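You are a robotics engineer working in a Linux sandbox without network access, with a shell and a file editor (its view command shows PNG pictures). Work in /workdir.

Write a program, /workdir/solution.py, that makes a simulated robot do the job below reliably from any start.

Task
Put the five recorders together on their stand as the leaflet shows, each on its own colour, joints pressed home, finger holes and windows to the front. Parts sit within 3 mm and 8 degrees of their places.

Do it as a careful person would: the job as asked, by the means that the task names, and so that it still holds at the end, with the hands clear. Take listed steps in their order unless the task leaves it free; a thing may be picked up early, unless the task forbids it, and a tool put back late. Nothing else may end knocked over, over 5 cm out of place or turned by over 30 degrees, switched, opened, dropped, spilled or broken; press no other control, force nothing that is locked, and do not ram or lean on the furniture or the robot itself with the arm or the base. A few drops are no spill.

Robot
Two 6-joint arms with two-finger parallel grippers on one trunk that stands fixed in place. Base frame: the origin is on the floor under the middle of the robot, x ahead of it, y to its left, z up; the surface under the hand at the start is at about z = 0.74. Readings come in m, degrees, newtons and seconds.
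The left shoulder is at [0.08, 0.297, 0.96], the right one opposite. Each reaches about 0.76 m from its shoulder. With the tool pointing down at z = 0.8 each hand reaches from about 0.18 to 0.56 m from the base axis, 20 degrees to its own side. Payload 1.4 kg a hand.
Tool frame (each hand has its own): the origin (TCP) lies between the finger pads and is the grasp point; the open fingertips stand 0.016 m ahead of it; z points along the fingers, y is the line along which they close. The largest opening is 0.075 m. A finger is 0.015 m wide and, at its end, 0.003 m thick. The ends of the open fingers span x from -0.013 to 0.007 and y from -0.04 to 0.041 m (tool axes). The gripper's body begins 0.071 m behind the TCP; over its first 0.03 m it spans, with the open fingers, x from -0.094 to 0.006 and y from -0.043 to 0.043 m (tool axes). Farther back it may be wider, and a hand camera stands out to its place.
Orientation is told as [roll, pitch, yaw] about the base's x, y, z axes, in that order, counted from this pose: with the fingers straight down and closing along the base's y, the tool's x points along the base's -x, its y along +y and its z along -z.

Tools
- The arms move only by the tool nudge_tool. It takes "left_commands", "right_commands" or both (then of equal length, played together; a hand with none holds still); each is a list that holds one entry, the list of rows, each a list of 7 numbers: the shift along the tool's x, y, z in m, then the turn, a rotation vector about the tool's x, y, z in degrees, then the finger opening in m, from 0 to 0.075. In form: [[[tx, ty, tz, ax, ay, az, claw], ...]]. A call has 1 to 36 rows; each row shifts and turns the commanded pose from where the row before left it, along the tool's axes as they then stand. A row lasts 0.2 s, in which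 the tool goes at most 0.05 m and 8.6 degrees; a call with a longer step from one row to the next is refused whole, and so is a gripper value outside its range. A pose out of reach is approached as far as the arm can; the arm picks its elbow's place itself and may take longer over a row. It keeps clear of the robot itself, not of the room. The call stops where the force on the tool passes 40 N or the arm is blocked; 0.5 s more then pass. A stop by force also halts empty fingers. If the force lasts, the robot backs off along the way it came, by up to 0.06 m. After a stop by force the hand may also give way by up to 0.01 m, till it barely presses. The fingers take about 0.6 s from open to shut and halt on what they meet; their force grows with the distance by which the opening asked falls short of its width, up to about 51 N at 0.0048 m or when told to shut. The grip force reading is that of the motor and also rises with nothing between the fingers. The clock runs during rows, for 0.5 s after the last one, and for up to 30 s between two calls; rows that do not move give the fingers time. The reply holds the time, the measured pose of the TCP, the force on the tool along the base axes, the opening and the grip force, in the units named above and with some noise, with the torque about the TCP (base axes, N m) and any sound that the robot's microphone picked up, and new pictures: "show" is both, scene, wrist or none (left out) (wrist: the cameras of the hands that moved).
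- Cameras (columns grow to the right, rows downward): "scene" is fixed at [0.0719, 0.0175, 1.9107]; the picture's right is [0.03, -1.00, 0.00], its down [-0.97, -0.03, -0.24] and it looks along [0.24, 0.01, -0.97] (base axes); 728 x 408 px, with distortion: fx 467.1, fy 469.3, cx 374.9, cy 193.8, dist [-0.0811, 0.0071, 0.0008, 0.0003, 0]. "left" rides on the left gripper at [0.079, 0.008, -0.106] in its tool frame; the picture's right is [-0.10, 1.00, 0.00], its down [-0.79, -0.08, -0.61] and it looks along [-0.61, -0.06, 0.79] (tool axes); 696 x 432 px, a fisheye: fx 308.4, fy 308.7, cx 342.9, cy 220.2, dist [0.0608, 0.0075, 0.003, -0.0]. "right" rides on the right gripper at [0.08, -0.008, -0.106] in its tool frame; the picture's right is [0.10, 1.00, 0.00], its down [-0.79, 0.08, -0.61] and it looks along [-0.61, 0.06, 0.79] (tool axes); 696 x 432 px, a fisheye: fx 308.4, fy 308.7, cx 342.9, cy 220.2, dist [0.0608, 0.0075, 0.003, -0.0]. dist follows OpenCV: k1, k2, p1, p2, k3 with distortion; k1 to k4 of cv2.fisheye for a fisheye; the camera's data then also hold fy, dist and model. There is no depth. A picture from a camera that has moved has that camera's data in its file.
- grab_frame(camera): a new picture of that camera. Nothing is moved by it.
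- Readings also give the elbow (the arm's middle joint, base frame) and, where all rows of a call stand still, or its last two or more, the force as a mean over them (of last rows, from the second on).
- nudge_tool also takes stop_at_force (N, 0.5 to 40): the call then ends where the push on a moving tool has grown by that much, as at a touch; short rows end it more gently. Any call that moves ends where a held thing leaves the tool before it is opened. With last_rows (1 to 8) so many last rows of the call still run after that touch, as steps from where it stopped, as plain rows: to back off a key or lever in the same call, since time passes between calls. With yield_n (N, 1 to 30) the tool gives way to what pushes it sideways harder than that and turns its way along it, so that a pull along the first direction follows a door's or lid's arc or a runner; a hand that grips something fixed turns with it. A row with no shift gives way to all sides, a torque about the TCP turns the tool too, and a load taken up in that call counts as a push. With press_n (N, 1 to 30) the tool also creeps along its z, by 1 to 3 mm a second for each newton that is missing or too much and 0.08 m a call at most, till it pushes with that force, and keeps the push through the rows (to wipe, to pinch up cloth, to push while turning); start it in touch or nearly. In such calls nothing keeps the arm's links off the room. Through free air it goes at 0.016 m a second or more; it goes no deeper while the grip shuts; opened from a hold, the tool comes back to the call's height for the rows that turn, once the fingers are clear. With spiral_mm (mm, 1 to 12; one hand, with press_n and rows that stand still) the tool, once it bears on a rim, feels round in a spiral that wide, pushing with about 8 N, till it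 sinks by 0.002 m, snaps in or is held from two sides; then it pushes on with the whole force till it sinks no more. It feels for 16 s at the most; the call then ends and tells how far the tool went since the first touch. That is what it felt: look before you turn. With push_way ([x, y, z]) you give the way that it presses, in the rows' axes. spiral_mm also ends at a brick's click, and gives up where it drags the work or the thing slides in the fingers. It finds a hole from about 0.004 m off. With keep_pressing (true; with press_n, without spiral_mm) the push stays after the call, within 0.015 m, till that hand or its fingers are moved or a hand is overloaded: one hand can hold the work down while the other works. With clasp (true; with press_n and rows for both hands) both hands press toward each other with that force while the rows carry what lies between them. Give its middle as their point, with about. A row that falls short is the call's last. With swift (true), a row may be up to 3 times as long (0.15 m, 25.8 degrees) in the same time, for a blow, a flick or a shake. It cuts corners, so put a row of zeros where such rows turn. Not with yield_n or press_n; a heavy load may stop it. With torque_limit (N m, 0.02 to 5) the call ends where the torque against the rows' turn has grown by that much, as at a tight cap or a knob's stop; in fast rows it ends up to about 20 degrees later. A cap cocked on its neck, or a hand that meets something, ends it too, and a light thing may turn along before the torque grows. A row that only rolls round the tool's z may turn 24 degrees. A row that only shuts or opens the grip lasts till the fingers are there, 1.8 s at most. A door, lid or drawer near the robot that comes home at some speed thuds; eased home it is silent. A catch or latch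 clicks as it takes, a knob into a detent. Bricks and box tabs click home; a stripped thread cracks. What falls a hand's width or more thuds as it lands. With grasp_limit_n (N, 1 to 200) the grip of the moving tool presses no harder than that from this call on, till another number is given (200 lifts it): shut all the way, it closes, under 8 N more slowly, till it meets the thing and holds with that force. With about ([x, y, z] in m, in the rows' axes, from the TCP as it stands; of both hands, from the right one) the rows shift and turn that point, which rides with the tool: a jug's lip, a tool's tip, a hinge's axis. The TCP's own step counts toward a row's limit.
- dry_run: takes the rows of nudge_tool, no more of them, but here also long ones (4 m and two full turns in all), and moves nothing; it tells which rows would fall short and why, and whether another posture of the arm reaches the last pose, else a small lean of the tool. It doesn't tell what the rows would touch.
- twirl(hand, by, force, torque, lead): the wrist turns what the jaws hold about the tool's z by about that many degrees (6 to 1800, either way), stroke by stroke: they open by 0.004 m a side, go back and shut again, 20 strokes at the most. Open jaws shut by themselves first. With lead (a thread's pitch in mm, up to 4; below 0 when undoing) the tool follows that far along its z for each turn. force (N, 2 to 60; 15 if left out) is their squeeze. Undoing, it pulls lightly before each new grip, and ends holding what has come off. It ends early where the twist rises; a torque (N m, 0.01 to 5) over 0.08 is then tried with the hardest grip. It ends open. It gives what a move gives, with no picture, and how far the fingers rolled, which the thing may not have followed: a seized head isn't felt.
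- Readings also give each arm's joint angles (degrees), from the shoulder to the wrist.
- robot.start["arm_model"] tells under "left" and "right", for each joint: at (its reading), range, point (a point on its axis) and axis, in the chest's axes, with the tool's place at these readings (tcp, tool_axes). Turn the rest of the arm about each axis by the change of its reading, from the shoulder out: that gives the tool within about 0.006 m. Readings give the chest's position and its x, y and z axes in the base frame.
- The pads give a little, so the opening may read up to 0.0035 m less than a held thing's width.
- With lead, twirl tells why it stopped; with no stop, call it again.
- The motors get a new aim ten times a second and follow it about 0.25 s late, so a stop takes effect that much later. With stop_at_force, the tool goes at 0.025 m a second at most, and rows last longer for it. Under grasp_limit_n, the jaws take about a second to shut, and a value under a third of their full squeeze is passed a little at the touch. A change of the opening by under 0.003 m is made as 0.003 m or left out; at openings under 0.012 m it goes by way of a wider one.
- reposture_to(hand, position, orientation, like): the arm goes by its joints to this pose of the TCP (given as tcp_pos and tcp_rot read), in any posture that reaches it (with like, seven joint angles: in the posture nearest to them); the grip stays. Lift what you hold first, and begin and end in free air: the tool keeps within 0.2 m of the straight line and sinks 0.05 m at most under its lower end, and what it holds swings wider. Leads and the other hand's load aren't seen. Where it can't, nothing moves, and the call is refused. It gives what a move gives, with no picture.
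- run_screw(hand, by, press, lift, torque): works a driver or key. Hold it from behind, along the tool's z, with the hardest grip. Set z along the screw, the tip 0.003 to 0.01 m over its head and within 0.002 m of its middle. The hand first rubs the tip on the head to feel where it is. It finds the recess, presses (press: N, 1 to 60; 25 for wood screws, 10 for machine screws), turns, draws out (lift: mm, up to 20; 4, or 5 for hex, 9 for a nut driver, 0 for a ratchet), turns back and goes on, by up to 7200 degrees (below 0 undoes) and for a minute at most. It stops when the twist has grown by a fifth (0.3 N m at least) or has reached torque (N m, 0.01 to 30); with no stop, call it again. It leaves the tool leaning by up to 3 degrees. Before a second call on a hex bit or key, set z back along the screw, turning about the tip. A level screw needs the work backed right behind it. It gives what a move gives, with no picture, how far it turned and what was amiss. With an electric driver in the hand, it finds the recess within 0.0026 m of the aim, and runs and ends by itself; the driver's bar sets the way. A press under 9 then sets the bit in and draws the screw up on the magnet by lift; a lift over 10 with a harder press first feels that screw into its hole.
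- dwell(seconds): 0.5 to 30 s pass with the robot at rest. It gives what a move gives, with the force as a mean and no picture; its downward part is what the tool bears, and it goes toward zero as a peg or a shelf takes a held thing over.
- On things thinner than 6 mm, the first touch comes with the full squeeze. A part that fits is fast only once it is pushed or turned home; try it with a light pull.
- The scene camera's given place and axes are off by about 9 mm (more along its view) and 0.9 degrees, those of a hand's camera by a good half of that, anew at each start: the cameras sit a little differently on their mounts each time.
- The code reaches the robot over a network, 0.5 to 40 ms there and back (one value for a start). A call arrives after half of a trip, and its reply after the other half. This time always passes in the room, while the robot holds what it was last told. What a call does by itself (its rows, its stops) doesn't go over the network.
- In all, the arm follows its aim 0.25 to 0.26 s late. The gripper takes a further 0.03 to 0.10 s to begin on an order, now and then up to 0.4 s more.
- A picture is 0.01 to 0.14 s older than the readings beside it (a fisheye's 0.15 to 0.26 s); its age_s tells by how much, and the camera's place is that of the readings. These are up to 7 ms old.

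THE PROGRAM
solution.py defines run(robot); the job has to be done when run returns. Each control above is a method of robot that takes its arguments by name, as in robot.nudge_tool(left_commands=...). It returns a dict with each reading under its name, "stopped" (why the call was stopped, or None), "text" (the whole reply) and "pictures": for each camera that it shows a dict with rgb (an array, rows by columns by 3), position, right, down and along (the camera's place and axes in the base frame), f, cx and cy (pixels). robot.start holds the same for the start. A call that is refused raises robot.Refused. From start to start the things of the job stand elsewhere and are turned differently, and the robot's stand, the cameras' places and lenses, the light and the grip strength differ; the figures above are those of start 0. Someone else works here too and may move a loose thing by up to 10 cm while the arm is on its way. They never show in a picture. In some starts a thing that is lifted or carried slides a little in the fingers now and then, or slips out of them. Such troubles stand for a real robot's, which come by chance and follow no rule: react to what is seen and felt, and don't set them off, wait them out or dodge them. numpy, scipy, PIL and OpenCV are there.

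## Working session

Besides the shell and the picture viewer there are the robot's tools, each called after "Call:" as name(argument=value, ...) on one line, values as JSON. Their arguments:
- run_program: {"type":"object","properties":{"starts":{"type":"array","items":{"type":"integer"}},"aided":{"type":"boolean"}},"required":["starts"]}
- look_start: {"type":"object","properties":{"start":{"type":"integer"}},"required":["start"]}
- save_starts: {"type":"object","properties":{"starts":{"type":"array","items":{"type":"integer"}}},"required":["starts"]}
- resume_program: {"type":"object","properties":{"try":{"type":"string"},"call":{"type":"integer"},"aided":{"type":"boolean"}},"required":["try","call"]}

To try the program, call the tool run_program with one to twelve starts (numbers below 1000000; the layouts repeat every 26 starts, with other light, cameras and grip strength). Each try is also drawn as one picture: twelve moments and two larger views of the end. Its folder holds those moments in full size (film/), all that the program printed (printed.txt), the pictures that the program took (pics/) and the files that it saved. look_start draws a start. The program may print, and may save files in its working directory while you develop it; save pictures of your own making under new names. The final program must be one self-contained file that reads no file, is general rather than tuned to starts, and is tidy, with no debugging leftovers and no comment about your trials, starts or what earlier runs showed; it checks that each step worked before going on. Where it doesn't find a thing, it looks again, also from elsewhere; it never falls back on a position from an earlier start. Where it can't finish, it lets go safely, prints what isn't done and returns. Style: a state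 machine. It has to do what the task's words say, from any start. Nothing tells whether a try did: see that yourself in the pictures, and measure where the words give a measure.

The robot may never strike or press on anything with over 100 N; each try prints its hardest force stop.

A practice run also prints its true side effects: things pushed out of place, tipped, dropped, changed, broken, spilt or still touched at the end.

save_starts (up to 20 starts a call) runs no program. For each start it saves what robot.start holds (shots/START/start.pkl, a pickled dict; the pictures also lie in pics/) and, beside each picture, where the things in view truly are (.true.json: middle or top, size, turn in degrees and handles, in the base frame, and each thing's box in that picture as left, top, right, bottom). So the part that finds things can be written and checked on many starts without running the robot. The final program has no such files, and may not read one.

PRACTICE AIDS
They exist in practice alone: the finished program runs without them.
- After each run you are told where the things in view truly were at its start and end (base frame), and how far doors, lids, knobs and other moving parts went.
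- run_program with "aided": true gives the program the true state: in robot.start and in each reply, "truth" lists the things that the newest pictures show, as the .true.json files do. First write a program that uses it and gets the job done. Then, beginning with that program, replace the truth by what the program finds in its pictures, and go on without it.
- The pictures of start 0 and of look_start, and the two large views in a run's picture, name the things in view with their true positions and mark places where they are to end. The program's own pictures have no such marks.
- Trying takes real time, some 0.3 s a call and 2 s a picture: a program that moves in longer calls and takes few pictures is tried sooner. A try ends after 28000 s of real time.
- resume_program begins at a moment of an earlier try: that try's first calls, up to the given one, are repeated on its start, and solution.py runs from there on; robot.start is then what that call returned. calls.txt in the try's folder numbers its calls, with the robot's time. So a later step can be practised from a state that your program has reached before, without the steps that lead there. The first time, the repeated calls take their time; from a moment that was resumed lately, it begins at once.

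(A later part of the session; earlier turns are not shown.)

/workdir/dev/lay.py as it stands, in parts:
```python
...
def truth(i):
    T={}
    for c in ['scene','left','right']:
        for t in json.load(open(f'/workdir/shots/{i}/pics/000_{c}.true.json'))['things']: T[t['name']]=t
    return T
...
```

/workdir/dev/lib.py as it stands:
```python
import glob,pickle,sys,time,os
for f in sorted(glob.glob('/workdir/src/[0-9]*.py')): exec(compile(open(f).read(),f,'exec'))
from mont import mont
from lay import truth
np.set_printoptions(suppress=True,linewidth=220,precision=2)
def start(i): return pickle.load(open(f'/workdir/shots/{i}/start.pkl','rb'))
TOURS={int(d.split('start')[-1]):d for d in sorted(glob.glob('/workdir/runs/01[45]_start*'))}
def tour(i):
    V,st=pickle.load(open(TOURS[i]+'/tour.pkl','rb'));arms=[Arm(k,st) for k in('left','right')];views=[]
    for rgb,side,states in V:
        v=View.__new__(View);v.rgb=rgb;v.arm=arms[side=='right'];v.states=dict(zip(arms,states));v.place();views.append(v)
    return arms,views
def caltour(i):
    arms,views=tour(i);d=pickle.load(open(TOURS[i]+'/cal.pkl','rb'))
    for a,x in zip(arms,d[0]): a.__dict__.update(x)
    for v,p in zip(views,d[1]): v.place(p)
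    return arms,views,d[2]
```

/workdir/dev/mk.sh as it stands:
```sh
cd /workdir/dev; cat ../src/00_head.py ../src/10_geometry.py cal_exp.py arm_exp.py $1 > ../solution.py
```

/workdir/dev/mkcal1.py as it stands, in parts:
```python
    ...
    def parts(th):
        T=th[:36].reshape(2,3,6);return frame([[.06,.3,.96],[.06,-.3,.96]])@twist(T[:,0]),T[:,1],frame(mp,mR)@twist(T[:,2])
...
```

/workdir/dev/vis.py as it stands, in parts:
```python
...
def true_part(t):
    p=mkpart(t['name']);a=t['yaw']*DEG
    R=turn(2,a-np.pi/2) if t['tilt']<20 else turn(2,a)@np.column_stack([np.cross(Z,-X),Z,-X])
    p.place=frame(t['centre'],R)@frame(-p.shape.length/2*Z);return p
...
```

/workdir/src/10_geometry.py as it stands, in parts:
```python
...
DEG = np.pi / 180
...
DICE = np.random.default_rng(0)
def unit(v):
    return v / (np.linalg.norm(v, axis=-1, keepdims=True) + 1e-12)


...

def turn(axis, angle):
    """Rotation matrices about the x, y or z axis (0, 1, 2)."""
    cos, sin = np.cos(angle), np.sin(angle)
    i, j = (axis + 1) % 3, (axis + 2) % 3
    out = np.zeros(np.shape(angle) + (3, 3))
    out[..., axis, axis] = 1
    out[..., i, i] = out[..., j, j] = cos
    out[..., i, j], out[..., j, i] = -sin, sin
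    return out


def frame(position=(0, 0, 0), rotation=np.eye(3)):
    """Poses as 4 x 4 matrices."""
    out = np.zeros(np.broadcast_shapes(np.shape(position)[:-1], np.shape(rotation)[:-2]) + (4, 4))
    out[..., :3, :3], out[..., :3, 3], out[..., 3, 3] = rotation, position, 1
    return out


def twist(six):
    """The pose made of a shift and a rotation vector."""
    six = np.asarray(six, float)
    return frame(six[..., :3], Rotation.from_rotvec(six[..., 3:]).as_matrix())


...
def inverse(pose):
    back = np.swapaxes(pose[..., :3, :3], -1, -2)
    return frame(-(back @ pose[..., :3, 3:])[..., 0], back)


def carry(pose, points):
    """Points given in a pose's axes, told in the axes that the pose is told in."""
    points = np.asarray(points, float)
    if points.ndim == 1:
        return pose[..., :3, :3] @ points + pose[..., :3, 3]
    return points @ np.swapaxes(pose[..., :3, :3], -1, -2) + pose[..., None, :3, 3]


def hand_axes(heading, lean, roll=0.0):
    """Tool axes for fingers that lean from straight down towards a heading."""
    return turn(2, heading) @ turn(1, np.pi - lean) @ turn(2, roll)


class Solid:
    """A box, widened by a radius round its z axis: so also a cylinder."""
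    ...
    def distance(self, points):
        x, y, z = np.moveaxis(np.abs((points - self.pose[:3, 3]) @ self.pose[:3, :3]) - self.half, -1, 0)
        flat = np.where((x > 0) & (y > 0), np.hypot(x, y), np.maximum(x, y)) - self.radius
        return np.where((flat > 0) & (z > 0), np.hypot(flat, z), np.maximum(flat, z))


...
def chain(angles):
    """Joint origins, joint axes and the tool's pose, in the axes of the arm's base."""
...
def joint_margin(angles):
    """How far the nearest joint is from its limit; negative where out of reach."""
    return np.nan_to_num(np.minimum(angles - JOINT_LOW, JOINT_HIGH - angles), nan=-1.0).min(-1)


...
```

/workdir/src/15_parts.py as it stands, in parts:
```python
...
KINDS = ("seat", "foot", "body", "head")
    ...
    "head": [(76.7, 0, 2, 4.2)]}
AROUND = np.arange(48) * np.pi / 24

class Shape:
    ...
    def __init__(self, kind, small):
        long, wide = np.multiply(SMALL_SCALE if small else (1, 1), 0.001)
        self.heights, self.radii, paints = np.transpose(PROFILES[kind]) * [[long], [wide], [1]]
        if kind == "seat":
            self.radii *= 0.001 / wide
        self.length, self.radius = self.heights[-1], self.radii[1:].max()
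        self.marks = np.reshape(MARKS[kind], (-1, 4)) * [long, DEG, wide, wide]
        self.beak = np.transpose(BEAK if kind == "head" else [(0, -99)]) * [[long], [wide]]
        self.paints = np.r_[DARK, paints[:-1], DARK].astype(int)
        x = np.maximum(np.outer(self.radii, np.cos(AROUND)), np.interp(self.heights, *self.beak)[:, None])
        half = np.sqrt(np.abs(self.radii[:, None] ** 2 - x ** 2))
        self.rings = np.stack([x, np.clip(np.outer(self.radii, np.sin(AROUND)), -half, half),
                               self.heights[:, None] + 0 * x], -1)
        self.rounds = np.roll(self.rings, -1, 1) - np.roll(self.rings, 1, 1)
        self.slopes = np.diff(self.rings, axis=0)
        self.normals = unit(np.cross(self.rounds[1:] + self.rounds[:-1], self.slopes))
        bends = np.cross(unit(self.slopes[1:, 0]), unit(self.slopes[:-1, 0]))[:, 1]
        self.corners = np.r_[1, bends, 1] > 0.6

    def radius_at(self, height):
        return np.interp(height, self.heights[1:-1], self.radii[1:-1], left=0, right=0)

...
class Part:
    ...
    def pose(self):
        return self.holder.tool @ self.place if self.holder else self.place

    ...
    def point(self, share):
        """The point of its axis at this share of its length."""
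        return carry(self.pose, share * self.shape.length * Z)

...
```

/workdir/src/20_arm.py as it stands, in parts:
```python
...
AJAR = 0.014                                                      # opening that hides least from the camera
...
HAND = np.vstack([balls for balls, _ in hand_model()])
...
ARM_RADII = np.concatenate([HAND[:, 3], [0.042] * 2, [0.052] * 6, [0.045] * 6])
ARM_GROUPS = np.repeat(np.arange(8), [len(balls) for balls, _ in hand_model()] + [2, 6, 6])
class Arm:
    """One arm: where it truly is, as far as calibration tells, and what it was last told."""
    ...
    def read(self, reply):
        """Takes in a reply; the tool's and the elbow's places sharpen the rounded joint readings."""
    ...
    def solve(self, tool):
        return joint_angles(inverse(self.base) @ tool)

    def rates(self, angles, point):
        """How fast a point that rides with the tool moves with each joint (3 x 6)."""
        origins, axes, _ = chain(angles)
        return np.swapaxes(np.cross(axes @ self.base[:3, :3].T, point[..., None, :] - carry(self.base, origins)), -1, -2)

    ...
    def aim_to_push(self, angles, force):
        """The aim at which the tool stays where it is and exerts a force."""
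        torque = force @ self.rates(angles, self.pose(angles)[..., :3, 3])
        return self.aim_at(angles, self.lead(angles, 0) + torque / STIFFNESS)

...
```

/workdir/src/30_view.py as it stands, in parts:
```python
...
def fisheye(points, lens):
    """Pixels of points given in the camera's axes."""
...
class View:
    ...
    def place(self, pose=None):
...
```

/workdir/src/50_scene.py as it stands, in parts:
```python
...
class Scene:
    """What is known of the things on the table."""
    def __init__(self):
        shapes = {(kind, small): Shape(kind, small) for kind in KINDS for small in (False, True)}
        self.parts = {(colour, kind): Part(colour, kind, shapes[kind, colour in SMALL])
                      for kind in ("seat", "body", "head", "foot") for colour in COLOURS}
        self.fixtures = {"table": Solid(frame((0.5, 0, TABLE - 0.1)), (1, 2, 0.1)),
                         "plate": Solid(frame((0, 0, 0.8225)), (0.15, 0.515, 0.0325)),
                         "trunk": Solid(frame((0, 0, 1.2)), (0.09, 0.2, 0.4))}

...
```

View /workdir/runs/018_start0/film.png

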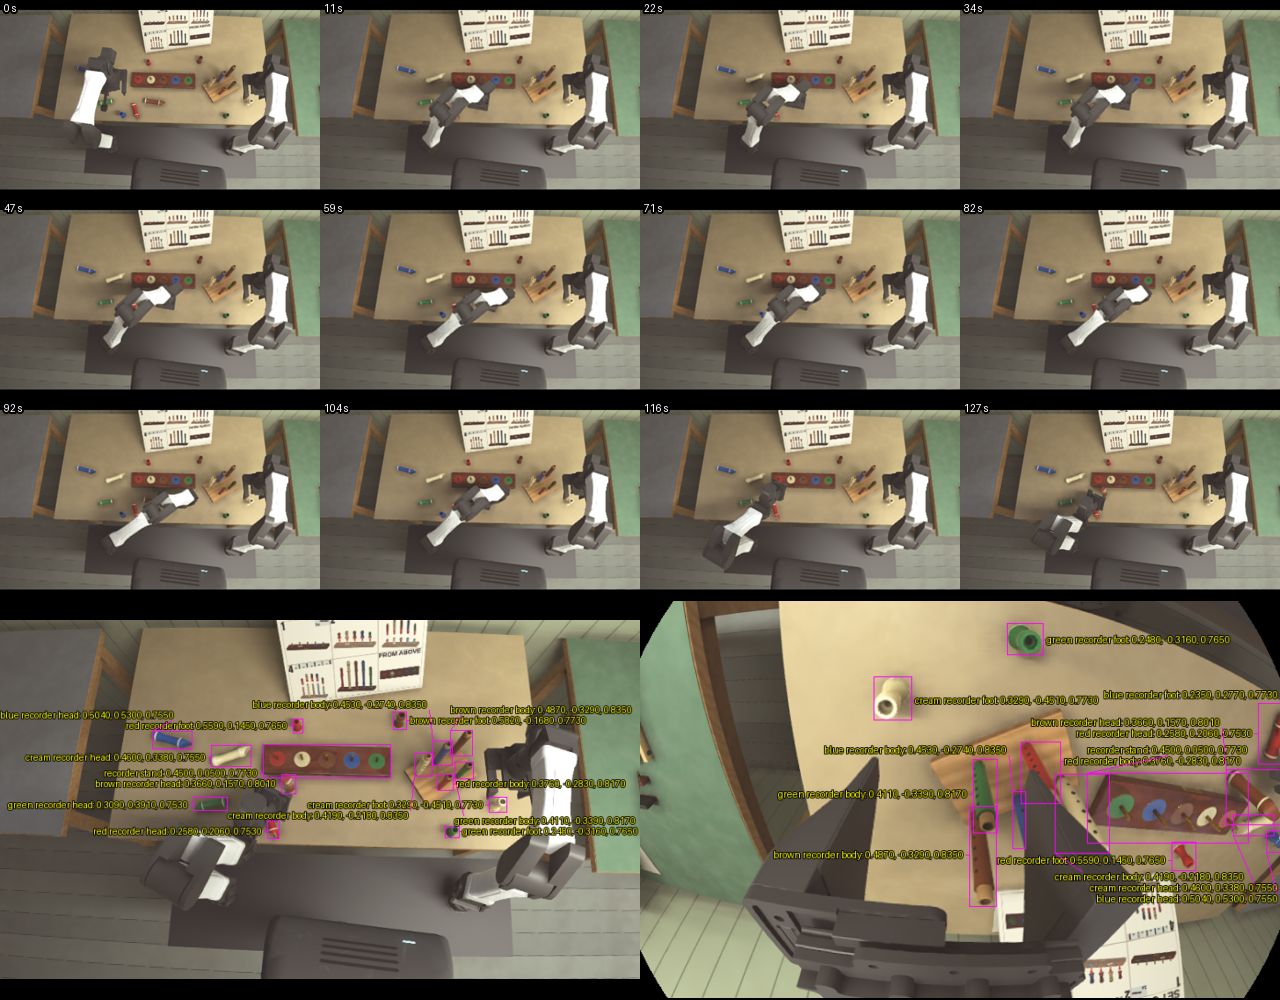

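View /workdir/dev/a.png

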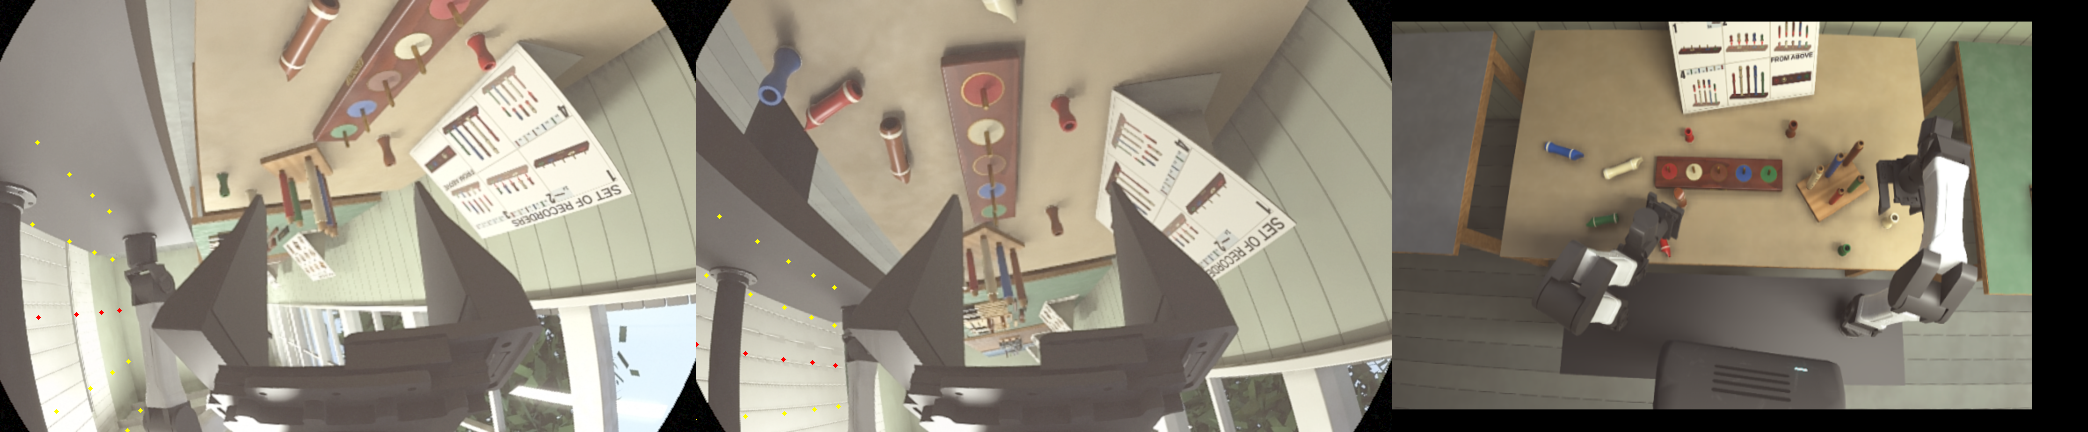

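```bash
cd /workdir/src; python3 - <<'E'
s=open('50_scene.py').read()
s=s.replace('Solid(frame((0, 0, 1.2)), (0.09, 0.2, 0.4))','Solid(frame((-0.08, 0, 1.3)), 0.5 * Z, 0.05)')
open('50_scene.py','w').write(s)
s=open('20_arm.py').read()
s=s.replace('''    def rates(self, angles, point):''','''    def strain(self, angles):
        """A cost for postures near a joint's limit or a dead point; infinite for those that won't do."""
        margin, wrist = joint_margin(angles - self.offset), chain(angles)[0][..., 4, :2]
        out, elbow = (wrist * turn(2, angles[..., 0])[..., :2, 0]).sum(-1), angles[..., 2] - max(self.offset[2], 0)
        return shortfall(margin, 4 * DEG, 20 * DEG) + shortfall(out, 0.06, 0.15) + shortfall(elbow, 22 * DEG, 60 * DEG)

    def rates(self, angles, point):''')
open('20_arm.py','w').write(s)
s=open('10_geometry.py').read()
s=s.replace('''def turn(axis''','''def shortfall(value, least, plenty):
    """A cost that grows from 0 at plenty to 1 at the least, and is infinite below that."""
    return np.where(value >= least, np.minimum((value - plenty) / (plenty - least), 0) ** 2, np.inf)


def turn(axis''')
open('10_geometry.py','w').write(s)
s=open('15_parts.py').read()
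s=s.replace('''AROUND =''','''NESTS = {"seat": 0, "foot": 52.5, "body": 141.5, "head": 0}       # height at which the next part's lower end sits
AROUND =''')
s=s.replace("self.length, self.radius = self.heights[-1], self.radii[1:].max()","self.length, self.radius, self.nest = self.heights[-1], self.radii[1:].max(), NESTS[kind] * long")
open('15_parts.py','w').write(s)
E
cat > 55_room.py <<'E'


# ---------------------------------------------------------------- free space

AMPLE = 0.035                                                     # gaps beyond this are not measured
BERTH = 0.022                                                     # gap kept on the way


class Room:
    """The free space round one arm, with what it holds and with the other arm if that is given."""

    def __init__(self, scene, arm, rival=None, without=()):
        self.arm, self.scene = arm, scene
        self.solids = list(scene.fixtures.values()) + [
            part.solid for part in scene.known if part.holder is not arm and part not in without]
        self.load, self.radii = np.zeros((0, 3)), ARM_RADII
        for part in scene.known:
            if part.holder is arm and part not in without:
                heights = np.linspace(0.008, part.shape.length - 0.008, 9)
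                self.load = carry(part.place, np.outer(heights, Z))
                self.radii = np.r_[ARM_RADII, part.shape.radius_at(heights) + 0.002]
        self.rival = [] if rival is None else list(zip(rival.balls(rival.angles, rival.width), ARM_RADII))
        self.column = Solid(frame(arm.shoulder - 0.04 * Z), 0.08 * Z, 0.05)

    def balls(self, angles, opening):
        return np.concatenate([self.arm.balls(angles, opening), carry(self.arm.pose(angles), self.load)], -2)

    def gaps(self, balls):
        """The free gap round each ball, for each of several postures."""
        gaps = np.full(balls.shape[:2], AMPLE)
        radii, low, high = np.broadcast_to(self.radii, gaps.shape), balls.min((0, 1)), balls.max((0, 1))
        reach = AMPLE + self.radii.max()
        for solid in self.solids:
            if solid.near(np.clip(solid.pose[:3, 3], low, high), reach):
                near = solid.near(balls, reach)
                gaps[near] = np.minimum(gaps[near], solid.distance(balls[near]) - radii[near])
        for middle, radius in self.rival:
            if np.linalg.norm(np.clip(middle, low, high) - middle) < reach + radius:
                gaps = np.minimum(gaps, np.linalg.norm(balls - middle, axis=-1) - radii - radius)
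        outer = np.r_[np.flatnonzero(ARM_GROUPS < 2)[::7], np.flatnonzero(ARM_GROUPS == 4), len(ARM_RADII):gaps.shape[1]]
        to_arm = np.linalg.norm(balls[:, outer, None] - balls[:, None, np.flatnonzero(ARM_GROUPS == 7)], axis=-1)
        to_self = np.minimum(to_arm.min(-1) - ARM_RADII[-1], self.column.distance(balls[:, outer]))
        gaps[:, outer] = np.minimum(gaps[:, outer], to_self - self.radii[outer])
        return gaps

    def cost(self, angles, opening, least, plenty):
        """What speaks against each of these postures, given the least and an ample gap for each ball."""
        cost = self.arm.strain(angles)
        able = np.isfinite(cost)
        if able.any():
            cost[able] += shortfall(self.gaps(self.balls(angles[able], opening)), least, plenty).max(-1)
        return cost

    def route(self, goal, opening):
        """Joint angles by way of which the arm gets to a posture, or None."""
        ends = np.array([self.arm.angles, goal])
        end_balls = self.balls(ends, opening)
        end_gaps = self.gaps(end_balls)

        def travel(a, b):
            return (np.abs(a - b) * [0.55, 0.55, 0.45, 0.25, 0.2, 0.1]).sum(-1)

        def free(a, b, berth):
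            way = np.linspace(a, b, int(travel(a, b) / 0.02) + 3)
            balls = self.balls(way, opening)
            eased = end_gaps[:, None] - 0.002 + 10 * berth * np.linalg.norm(balls - end_balls[:, None], axis=-1)
            return (self.gaps(balls) >= np.minimum(eased.min(0), berth)).all()

        def detours(end, berth):
            lifts = DICE.normal([0, 0, 1], [0.3, 0.3, 0], (40, 3)) * DICE.uniform(0.02, 0.25, (40, 1))
            backs = DICE.normal([0, 0, -0.02, 0, 0, 0], [0, 0, 0.03, 0.15, 0.15, 0.15], (40, 6))
            vias = np.vstack([self.arm.solve(frame(lifts) @ self.arm.pose(end) @ twist(backs)),
                              end + DICE.normal([0, -0.35, 0, 0, 0, 0], [0.2, 0.25, 0.3, 0.3, 0.2, 0.2], (40, 6))])
            vias = DICE.permutation(vias[np.isfinite(self.cost(vias, opening, berth, AMPLE))])[:24]
            return [end] + [via for via in vias if free(end, via, berth)]

        for berth in (BERTH, BERTH, 0.7 * BERTH, 0.45 * BERTH):
            if free(*ends, berth):
                return [goal]
            pairs = itertools.product(detours(ends[0], berth), detours(goal, berth))
            for a, b in sorted(pairs, key=lambda p: travel(ends[0], p[0]) + travel(*p) + travel(p[1], goal))[::3]:
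                if free(a, b, berth):
                    return [via for via in (a, b) if travel(via, ends).min() > 0] + [goal]
        return None

    def vantages(self, points, distance, appeal, others):
        """Postures from which the camera sees these points, best first; appeal rates the ways from them to the eye."""
        arm, middle, count = self.arm, points.mean(0), 9000
        ways = (turn(2, DICE.uniform(-np.pi, np.pi, count)) @ turn(1, -DICE.uniform(0, 1.2, count) ** 2))[..., 0]
        ranges = distance * np.exp(DICE.uniform(-0.1, 0.7, count))
        across = unit(np.cross(ways, DICE.normal([0, 0, -0.8], 1, (count, 3))))
        aside = twist(DICE.uniform([0, 0, 0, -0.45, -0.5, 0], [0, 0, 0, -0.15, 0.5, 0], (count, 6)))
        cameras = frame(middle + ways * ranges[:, None], np.stack([across, np.cross(across, ways), -ways], -1)) @ aside
        angles = arm.solve(cameras @ inverse(arm.mount))
        cost = 2 * np.log(ranges / distance) - appeal(ways) + 0.05 * np.abs(angles - arm.angles).sum(1)
        best = np.argsort(cost + arm.strain(angles))[:400]
        angles, cameras = angles[best], cameras[best]
        cost = cost[best] + self.cost(angles, AJAR, BERTH, AMPLE)
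        column, row = np.moveaxis(fisheye(carry(inverse(cameras), points), arm.lens) - arm.lens[2:4], -1, 0)
        seen = (np.abs(row) < 200) & (np.hypot(row, column) < 300) & (row < 1.1 * np.abs(column) - 75)
        rays = cameras[:, None, :3, 3] - points
        blocks = self.rival + [(part.point(share), part.solid.radius) for part in others for share in np.arange(0.1, 1, 0.2)]
        for spot, radius in blocks:
            share = np.clip(((spot - points) * rays).sum(-1) / (rays ** 2).sum(-1), 0, 1)
            seen &= np.linalg.norm(points + share[..., None] * rays - spot, axis=-1) > radius + 0.004
        for solid in self.scene.fixtures.values():
            seen &= (solid.distance(points + np.geomspace(0.06, 0.9, 8)[:, None, None, None] * rays) > 0).all(0)
        cost += 5 * (1 - seen.mean(1))
        return [angles[i] for i in np.argsort(cost)[:6] if np.isfinite(cost[i])]
E
cat > 60_plan.py <<'E'


# ------------------------------------------------------------------ planning

TURNS = np.arange(36) * 10 * DEG
LEANS = np.r_[-140:-70:10, -70:-45:5, -45:30:15, 30:80:5, 80:141:10] * DEG
GRIP_SHARES = {"foot": (0.85,), "body": (0.52, 0.66, 0.8), "head": (0.27, 0.38, 0.55, 0.72)}
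STANDOFF = 0.055                                                  # from where the hand looks before it takes hold
HEADROOM = 0.02                                                   # over the height at which a part comes free
PRESS = 30.0                                                      # N that a posture must be able to give
LEAST_GAP = np.select([ARM_RADII < 0.0035, ARM_GROUPS < 2, ARM_GROUPS < 5], [0.0, 0.002, 0.003], 0.008)


def wide_open(part):
    return 2 * part.shape.radius + 0.018


@dataclass(eq=False)
class Station:
    """Where a part can be set down."""
    pose: np.ndarray
    cost: float = 0.0
    depth: float = 0.0                # how far the part sinks onto a peg or into a joint
    mate: Part = None


@dataclass(eq=False)
class Move:
    """One spell in one hand."""
    part: Part
    arm: Arm
    grasp: np.ndarray                 # the tool's pose in the part's axes
    source: Station
    target: Station
    last: bool                        # whether it leaves the part in its place, facing front


class Planner:
    """Finds the cheapest chain of grasps that brings a part to its place."""

    def __init__(self, scene, arms, part, source, goal, shunned=()):
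        self.scene, self.arms, self.part, self.source, self.goal = scene, arms, part, source, goal
        self.rooms = [Room(scene, arm, without=[part]) for arm in arms]
        shape = part.shape
        heights, leans = np.array(list(itertools.product(np.multiply(GRIP_SHARES[part.kind], shape.length), LEANS))).T
        short = 0.0 if part.upright else max(0.0185 - part.point(0.6)[2] + part.bottom, 0.0)
        tools = frame(np.outer(heights, Z), hand_axes(0.0, leans)) @ frame(-short * Z)
        bulk = HAND[ARM_GROUPS[:len(HAND)] > 1]
        fits = (part.solid.distance(carry(part.pose @ tools, bulk[:, :3])) - bulk[:, 3]).min(1) > 0.004
        self.heights, self.leans = heights[fits], leans[fits]
        self.grasps = frame(rotation=turn(2, TURNS)) @ tools[fits, None]
        self.dislike = np.zeros((len(arms),) + self.grasps.shape[:2])
        for arm, grasp in shunned:
            unlike = ((self.grasps - grasp)[..., :3, :3] ** 2).sum((-1, -2))
            self.dislike[arms.index(arm)] += 0.7 * np.exp(-unlike / 0.3)

    def costs(self, station):
        """What speaks against each grasp, for each arm, with the part at a station."""
        tools, costs = station.pose @ self.grasps, []
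        for room in self.rooms:
            cost = np.zeros(tools.shape[:2])
            for poses, least in [(tools, LEAST_GAP), (tools @ frame(-STANDOFF / 2 * Z), LEAST_GAP),
                                 (tools @ frame(-STANDOFF * Z), LEAST_GAP + 0.004),
                                 (frame((station.depth + HEADROOM) * Z) @ tools, LEAST_GAP + 0.002)]:
                able = np.isfinite(cost)
                more = room.cost(room.arm.solve(poses[able]), wide_open(self.part), least, least + 0.014)
                cost[able] = np.maximum(cost[able], more)
            able = np.isfinite(cost)
            if station.mate and able.any():
                cost[able] += self.joining_cost(room.arm, station, tools[able], np.nonzero(able)[0])
            costs.append(cost)
        return np.array(costs) + self.wobble(station)[:, None]

    def wobble(self, station):
        """A cost for grasps that hold the part unsteadily or show little of it to the camera."""
        if station.pose[2, 2] < 0.9:
            return 0.3 * np.abs(self.heights / self.part.shape.length - 0.45)
        cost = 0.4 * (self.leans < 0) + 0.3 * (self.leans < 20 * DEG)
        if self.part.kind == "head":
            to_ring = 0.7 * self.part.shape.length - self.heights
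            on_ring = to_ring * (np.sin(self.leans) - 0.9 * np.cos(self.leans)) < 0.019
            cost = cost + (on_ring & (self.leans > 0) | (to_ring < 0.01)) * (0.8 if station.mate else 0.1)
        return cost

    def joining_cost(self, arm, station, tools, variants):
        """A cost for postures in which the part's lower end is hard to see, to steer or to press."""
        angles, leans = arm.solve(tools), self.leans[variants]
        rates = arm.rates(angles, np.broadcast_to(station.pose[:3, 3], (len(angles), 3)))
        cost = shortfall(np.linalg.svd(rates[..., [1, 3, 4]])[1][:, -1], 0.025, 0.1)
        beyond = carry(inverse(tools @ arm.mount), station.pose[:3, 3] - 0.02 * Z)
        cost += 0.6 * (np.abs(fisheye(beyond, arm.lens)[:, 1] - 100) > 92)
        if self.part.kind != "foot":
            cost += shortfall(joint_margin(arm.aim_to_push(angles, -PRESS * Z)), 2 * DEG, 8 * DEG)
            cost += 0.5 * np.sin(leans) ** 4
        return cost

    def table_stations(self):
        """Free places on the table on which the part can stand, and those on which it can lie."""
        part, spots = self.part, self.scene.table_spots
        solids = [solid for solid in self.rooms[0].solids if solid is not self.scene.fixtures["table"]]
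        clear = np.min([solid.distance(spots + z * Z) for solid in solids for z in (0.012, 0.06)], axis=0)
        handy = np.min([np.abs(np.linalg.norm((spots - arm.shoulder)[:, :2], axis=1) - 0.36) for arm in self.arms], 0)
        merit = np.minimum(clear, 0.11) - 0.2 * handy - 0.06 * np.linalg.norm(spots - part.point(0.5), axis=1)
        merit[clear < 0.04] = -np.inf
        standing, lying = [], []
        while np.isfinite(merit.max()) and len(standing) < 9:
            best = merit.argmax()
            cost = 1.5 * (part.kind == "body") + shortfall(clear[best], 0.03, 0.07)
            standing.append(Station(frame(spots[best]), cost))
            if not part.upright and clear[best] > part.shape.length / 2 + 0.015 and len(lying) < 24:
                off_table = frame([*-part.point(0.5)[:2], -part.bottom]) @ part.pose
                lying += [Station(frame(spots[best], axes) @ off_table, 0.3) for axes in turn(2, AROUND[::6])]
            merit[np.linalg.norm(spots - spots[best], axis=1) < 0.09] = -np.inf
        return standing, lying

    def plan(self, turn_only=False):
        """The first move of the cheapest chain, or None."""
        source, goal = self.source, self.goal
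        taking = self.costs(replace(source, mate=None)) + self.dislike
        costs = {goal: self.costs(replace(goal, mate=None) if turn_only else goal)}
        if self.part.upright and not source.mate:
            costs[source] = taking
        total, move = self.search(taking, costs)
        for stations, enough in zip([] if turn_only else self.table_stations(), (3.0, 6.0)):
            if total > enough:
                costs.update({station: self.costs(station) for station in stations})
                total, move = self.search(taking, costs)
        self.total = total
        return move if np.isfinite(total) else None

    def search(self, taking, costs):
        """Works back from the goal: what it costs to finish from each grasp, and where to set down next."""
        holding = costs[self.goal] + self.dislike
        targets, choice = [self.goal], np.zeros(holding.shape, int)
        for _ in range(3):
            for station, cost in costs.items():
                for step in range(len(TURNS) if station.pose[2, 2] > 0.9 else 1):
                    turned = np.roll(cost, -step, -1)
                    by_way_of = turned + station.cost + 1 + (turned + holding).min()
                    better = by_way_of < holding - 0.01
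                    if better.any():
                        holding, choice[better] = np.where(better, by_way_of, holding), len(targets)
                        targets.append(replace(station, pose=station.pose @ frame(rotation=turn(2, TURNS[step]))))
        best = np.unravel_index((taking + holding).argmin(), holding.shape)
        return (taking + holding)[best], Move(self.part, self.arms[best[0]], self.grasps[best[1:]], self.source,
                                              targets[choice[best]], choice[best] == 0)
E
cd ../dev; cat > simscene.py <<'E'
from vis import *
import json
def layout(i):
    """Scene from truth; stand and leaflet estimated from the scene picture's projection."""
    st=start(i);arms=[Arm(k,st) for k in('left','right')];sc=Scene();T=truth(i)
    for n,t in T.items():
        if n.split()[-1] in KINDS: p=true_part(t);sc.parts[p.colour,p.kind].place=p.place
    return st,arms,sc,T
if __name__=='__main__':
    for i in range(26):
        st,arms,sc,T=layout(i);print(i,len(sc.known),[k for k in T if k.split()[-1] not in KINDS],end='; ')
E
python3 simscene.py
```

```text
0 15 ['drying board']; 1 15 ['drying board']; 2 15 ['recorder stand']; 3 15 ['drying board']; 4 15 ['drying board']; 5 15 ['drying board']; 6 15 ['recorder stand']; 7 15 ['drying board']; 8 15 ['drying board']; 9 15 ['drying board']; 10 15 ['drying board']; 11 15 ['recorder stand']; 12 15 ['drying board']; 13 15 ['drying board']; 14 15 ['drying board']; 15 15 ['drying board']; 16 15 ['drying board']; 17 15 ['drying board']; 18 15 ['drying board']; 19 15 ['drying board']; 20 15 ['drying board']; 21 15 ['drying board']; 22 15 ['drying board']; 23 15 ['recorder stand']; 24 15 ['drying board']; 25 15 ['drying board']; 
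```

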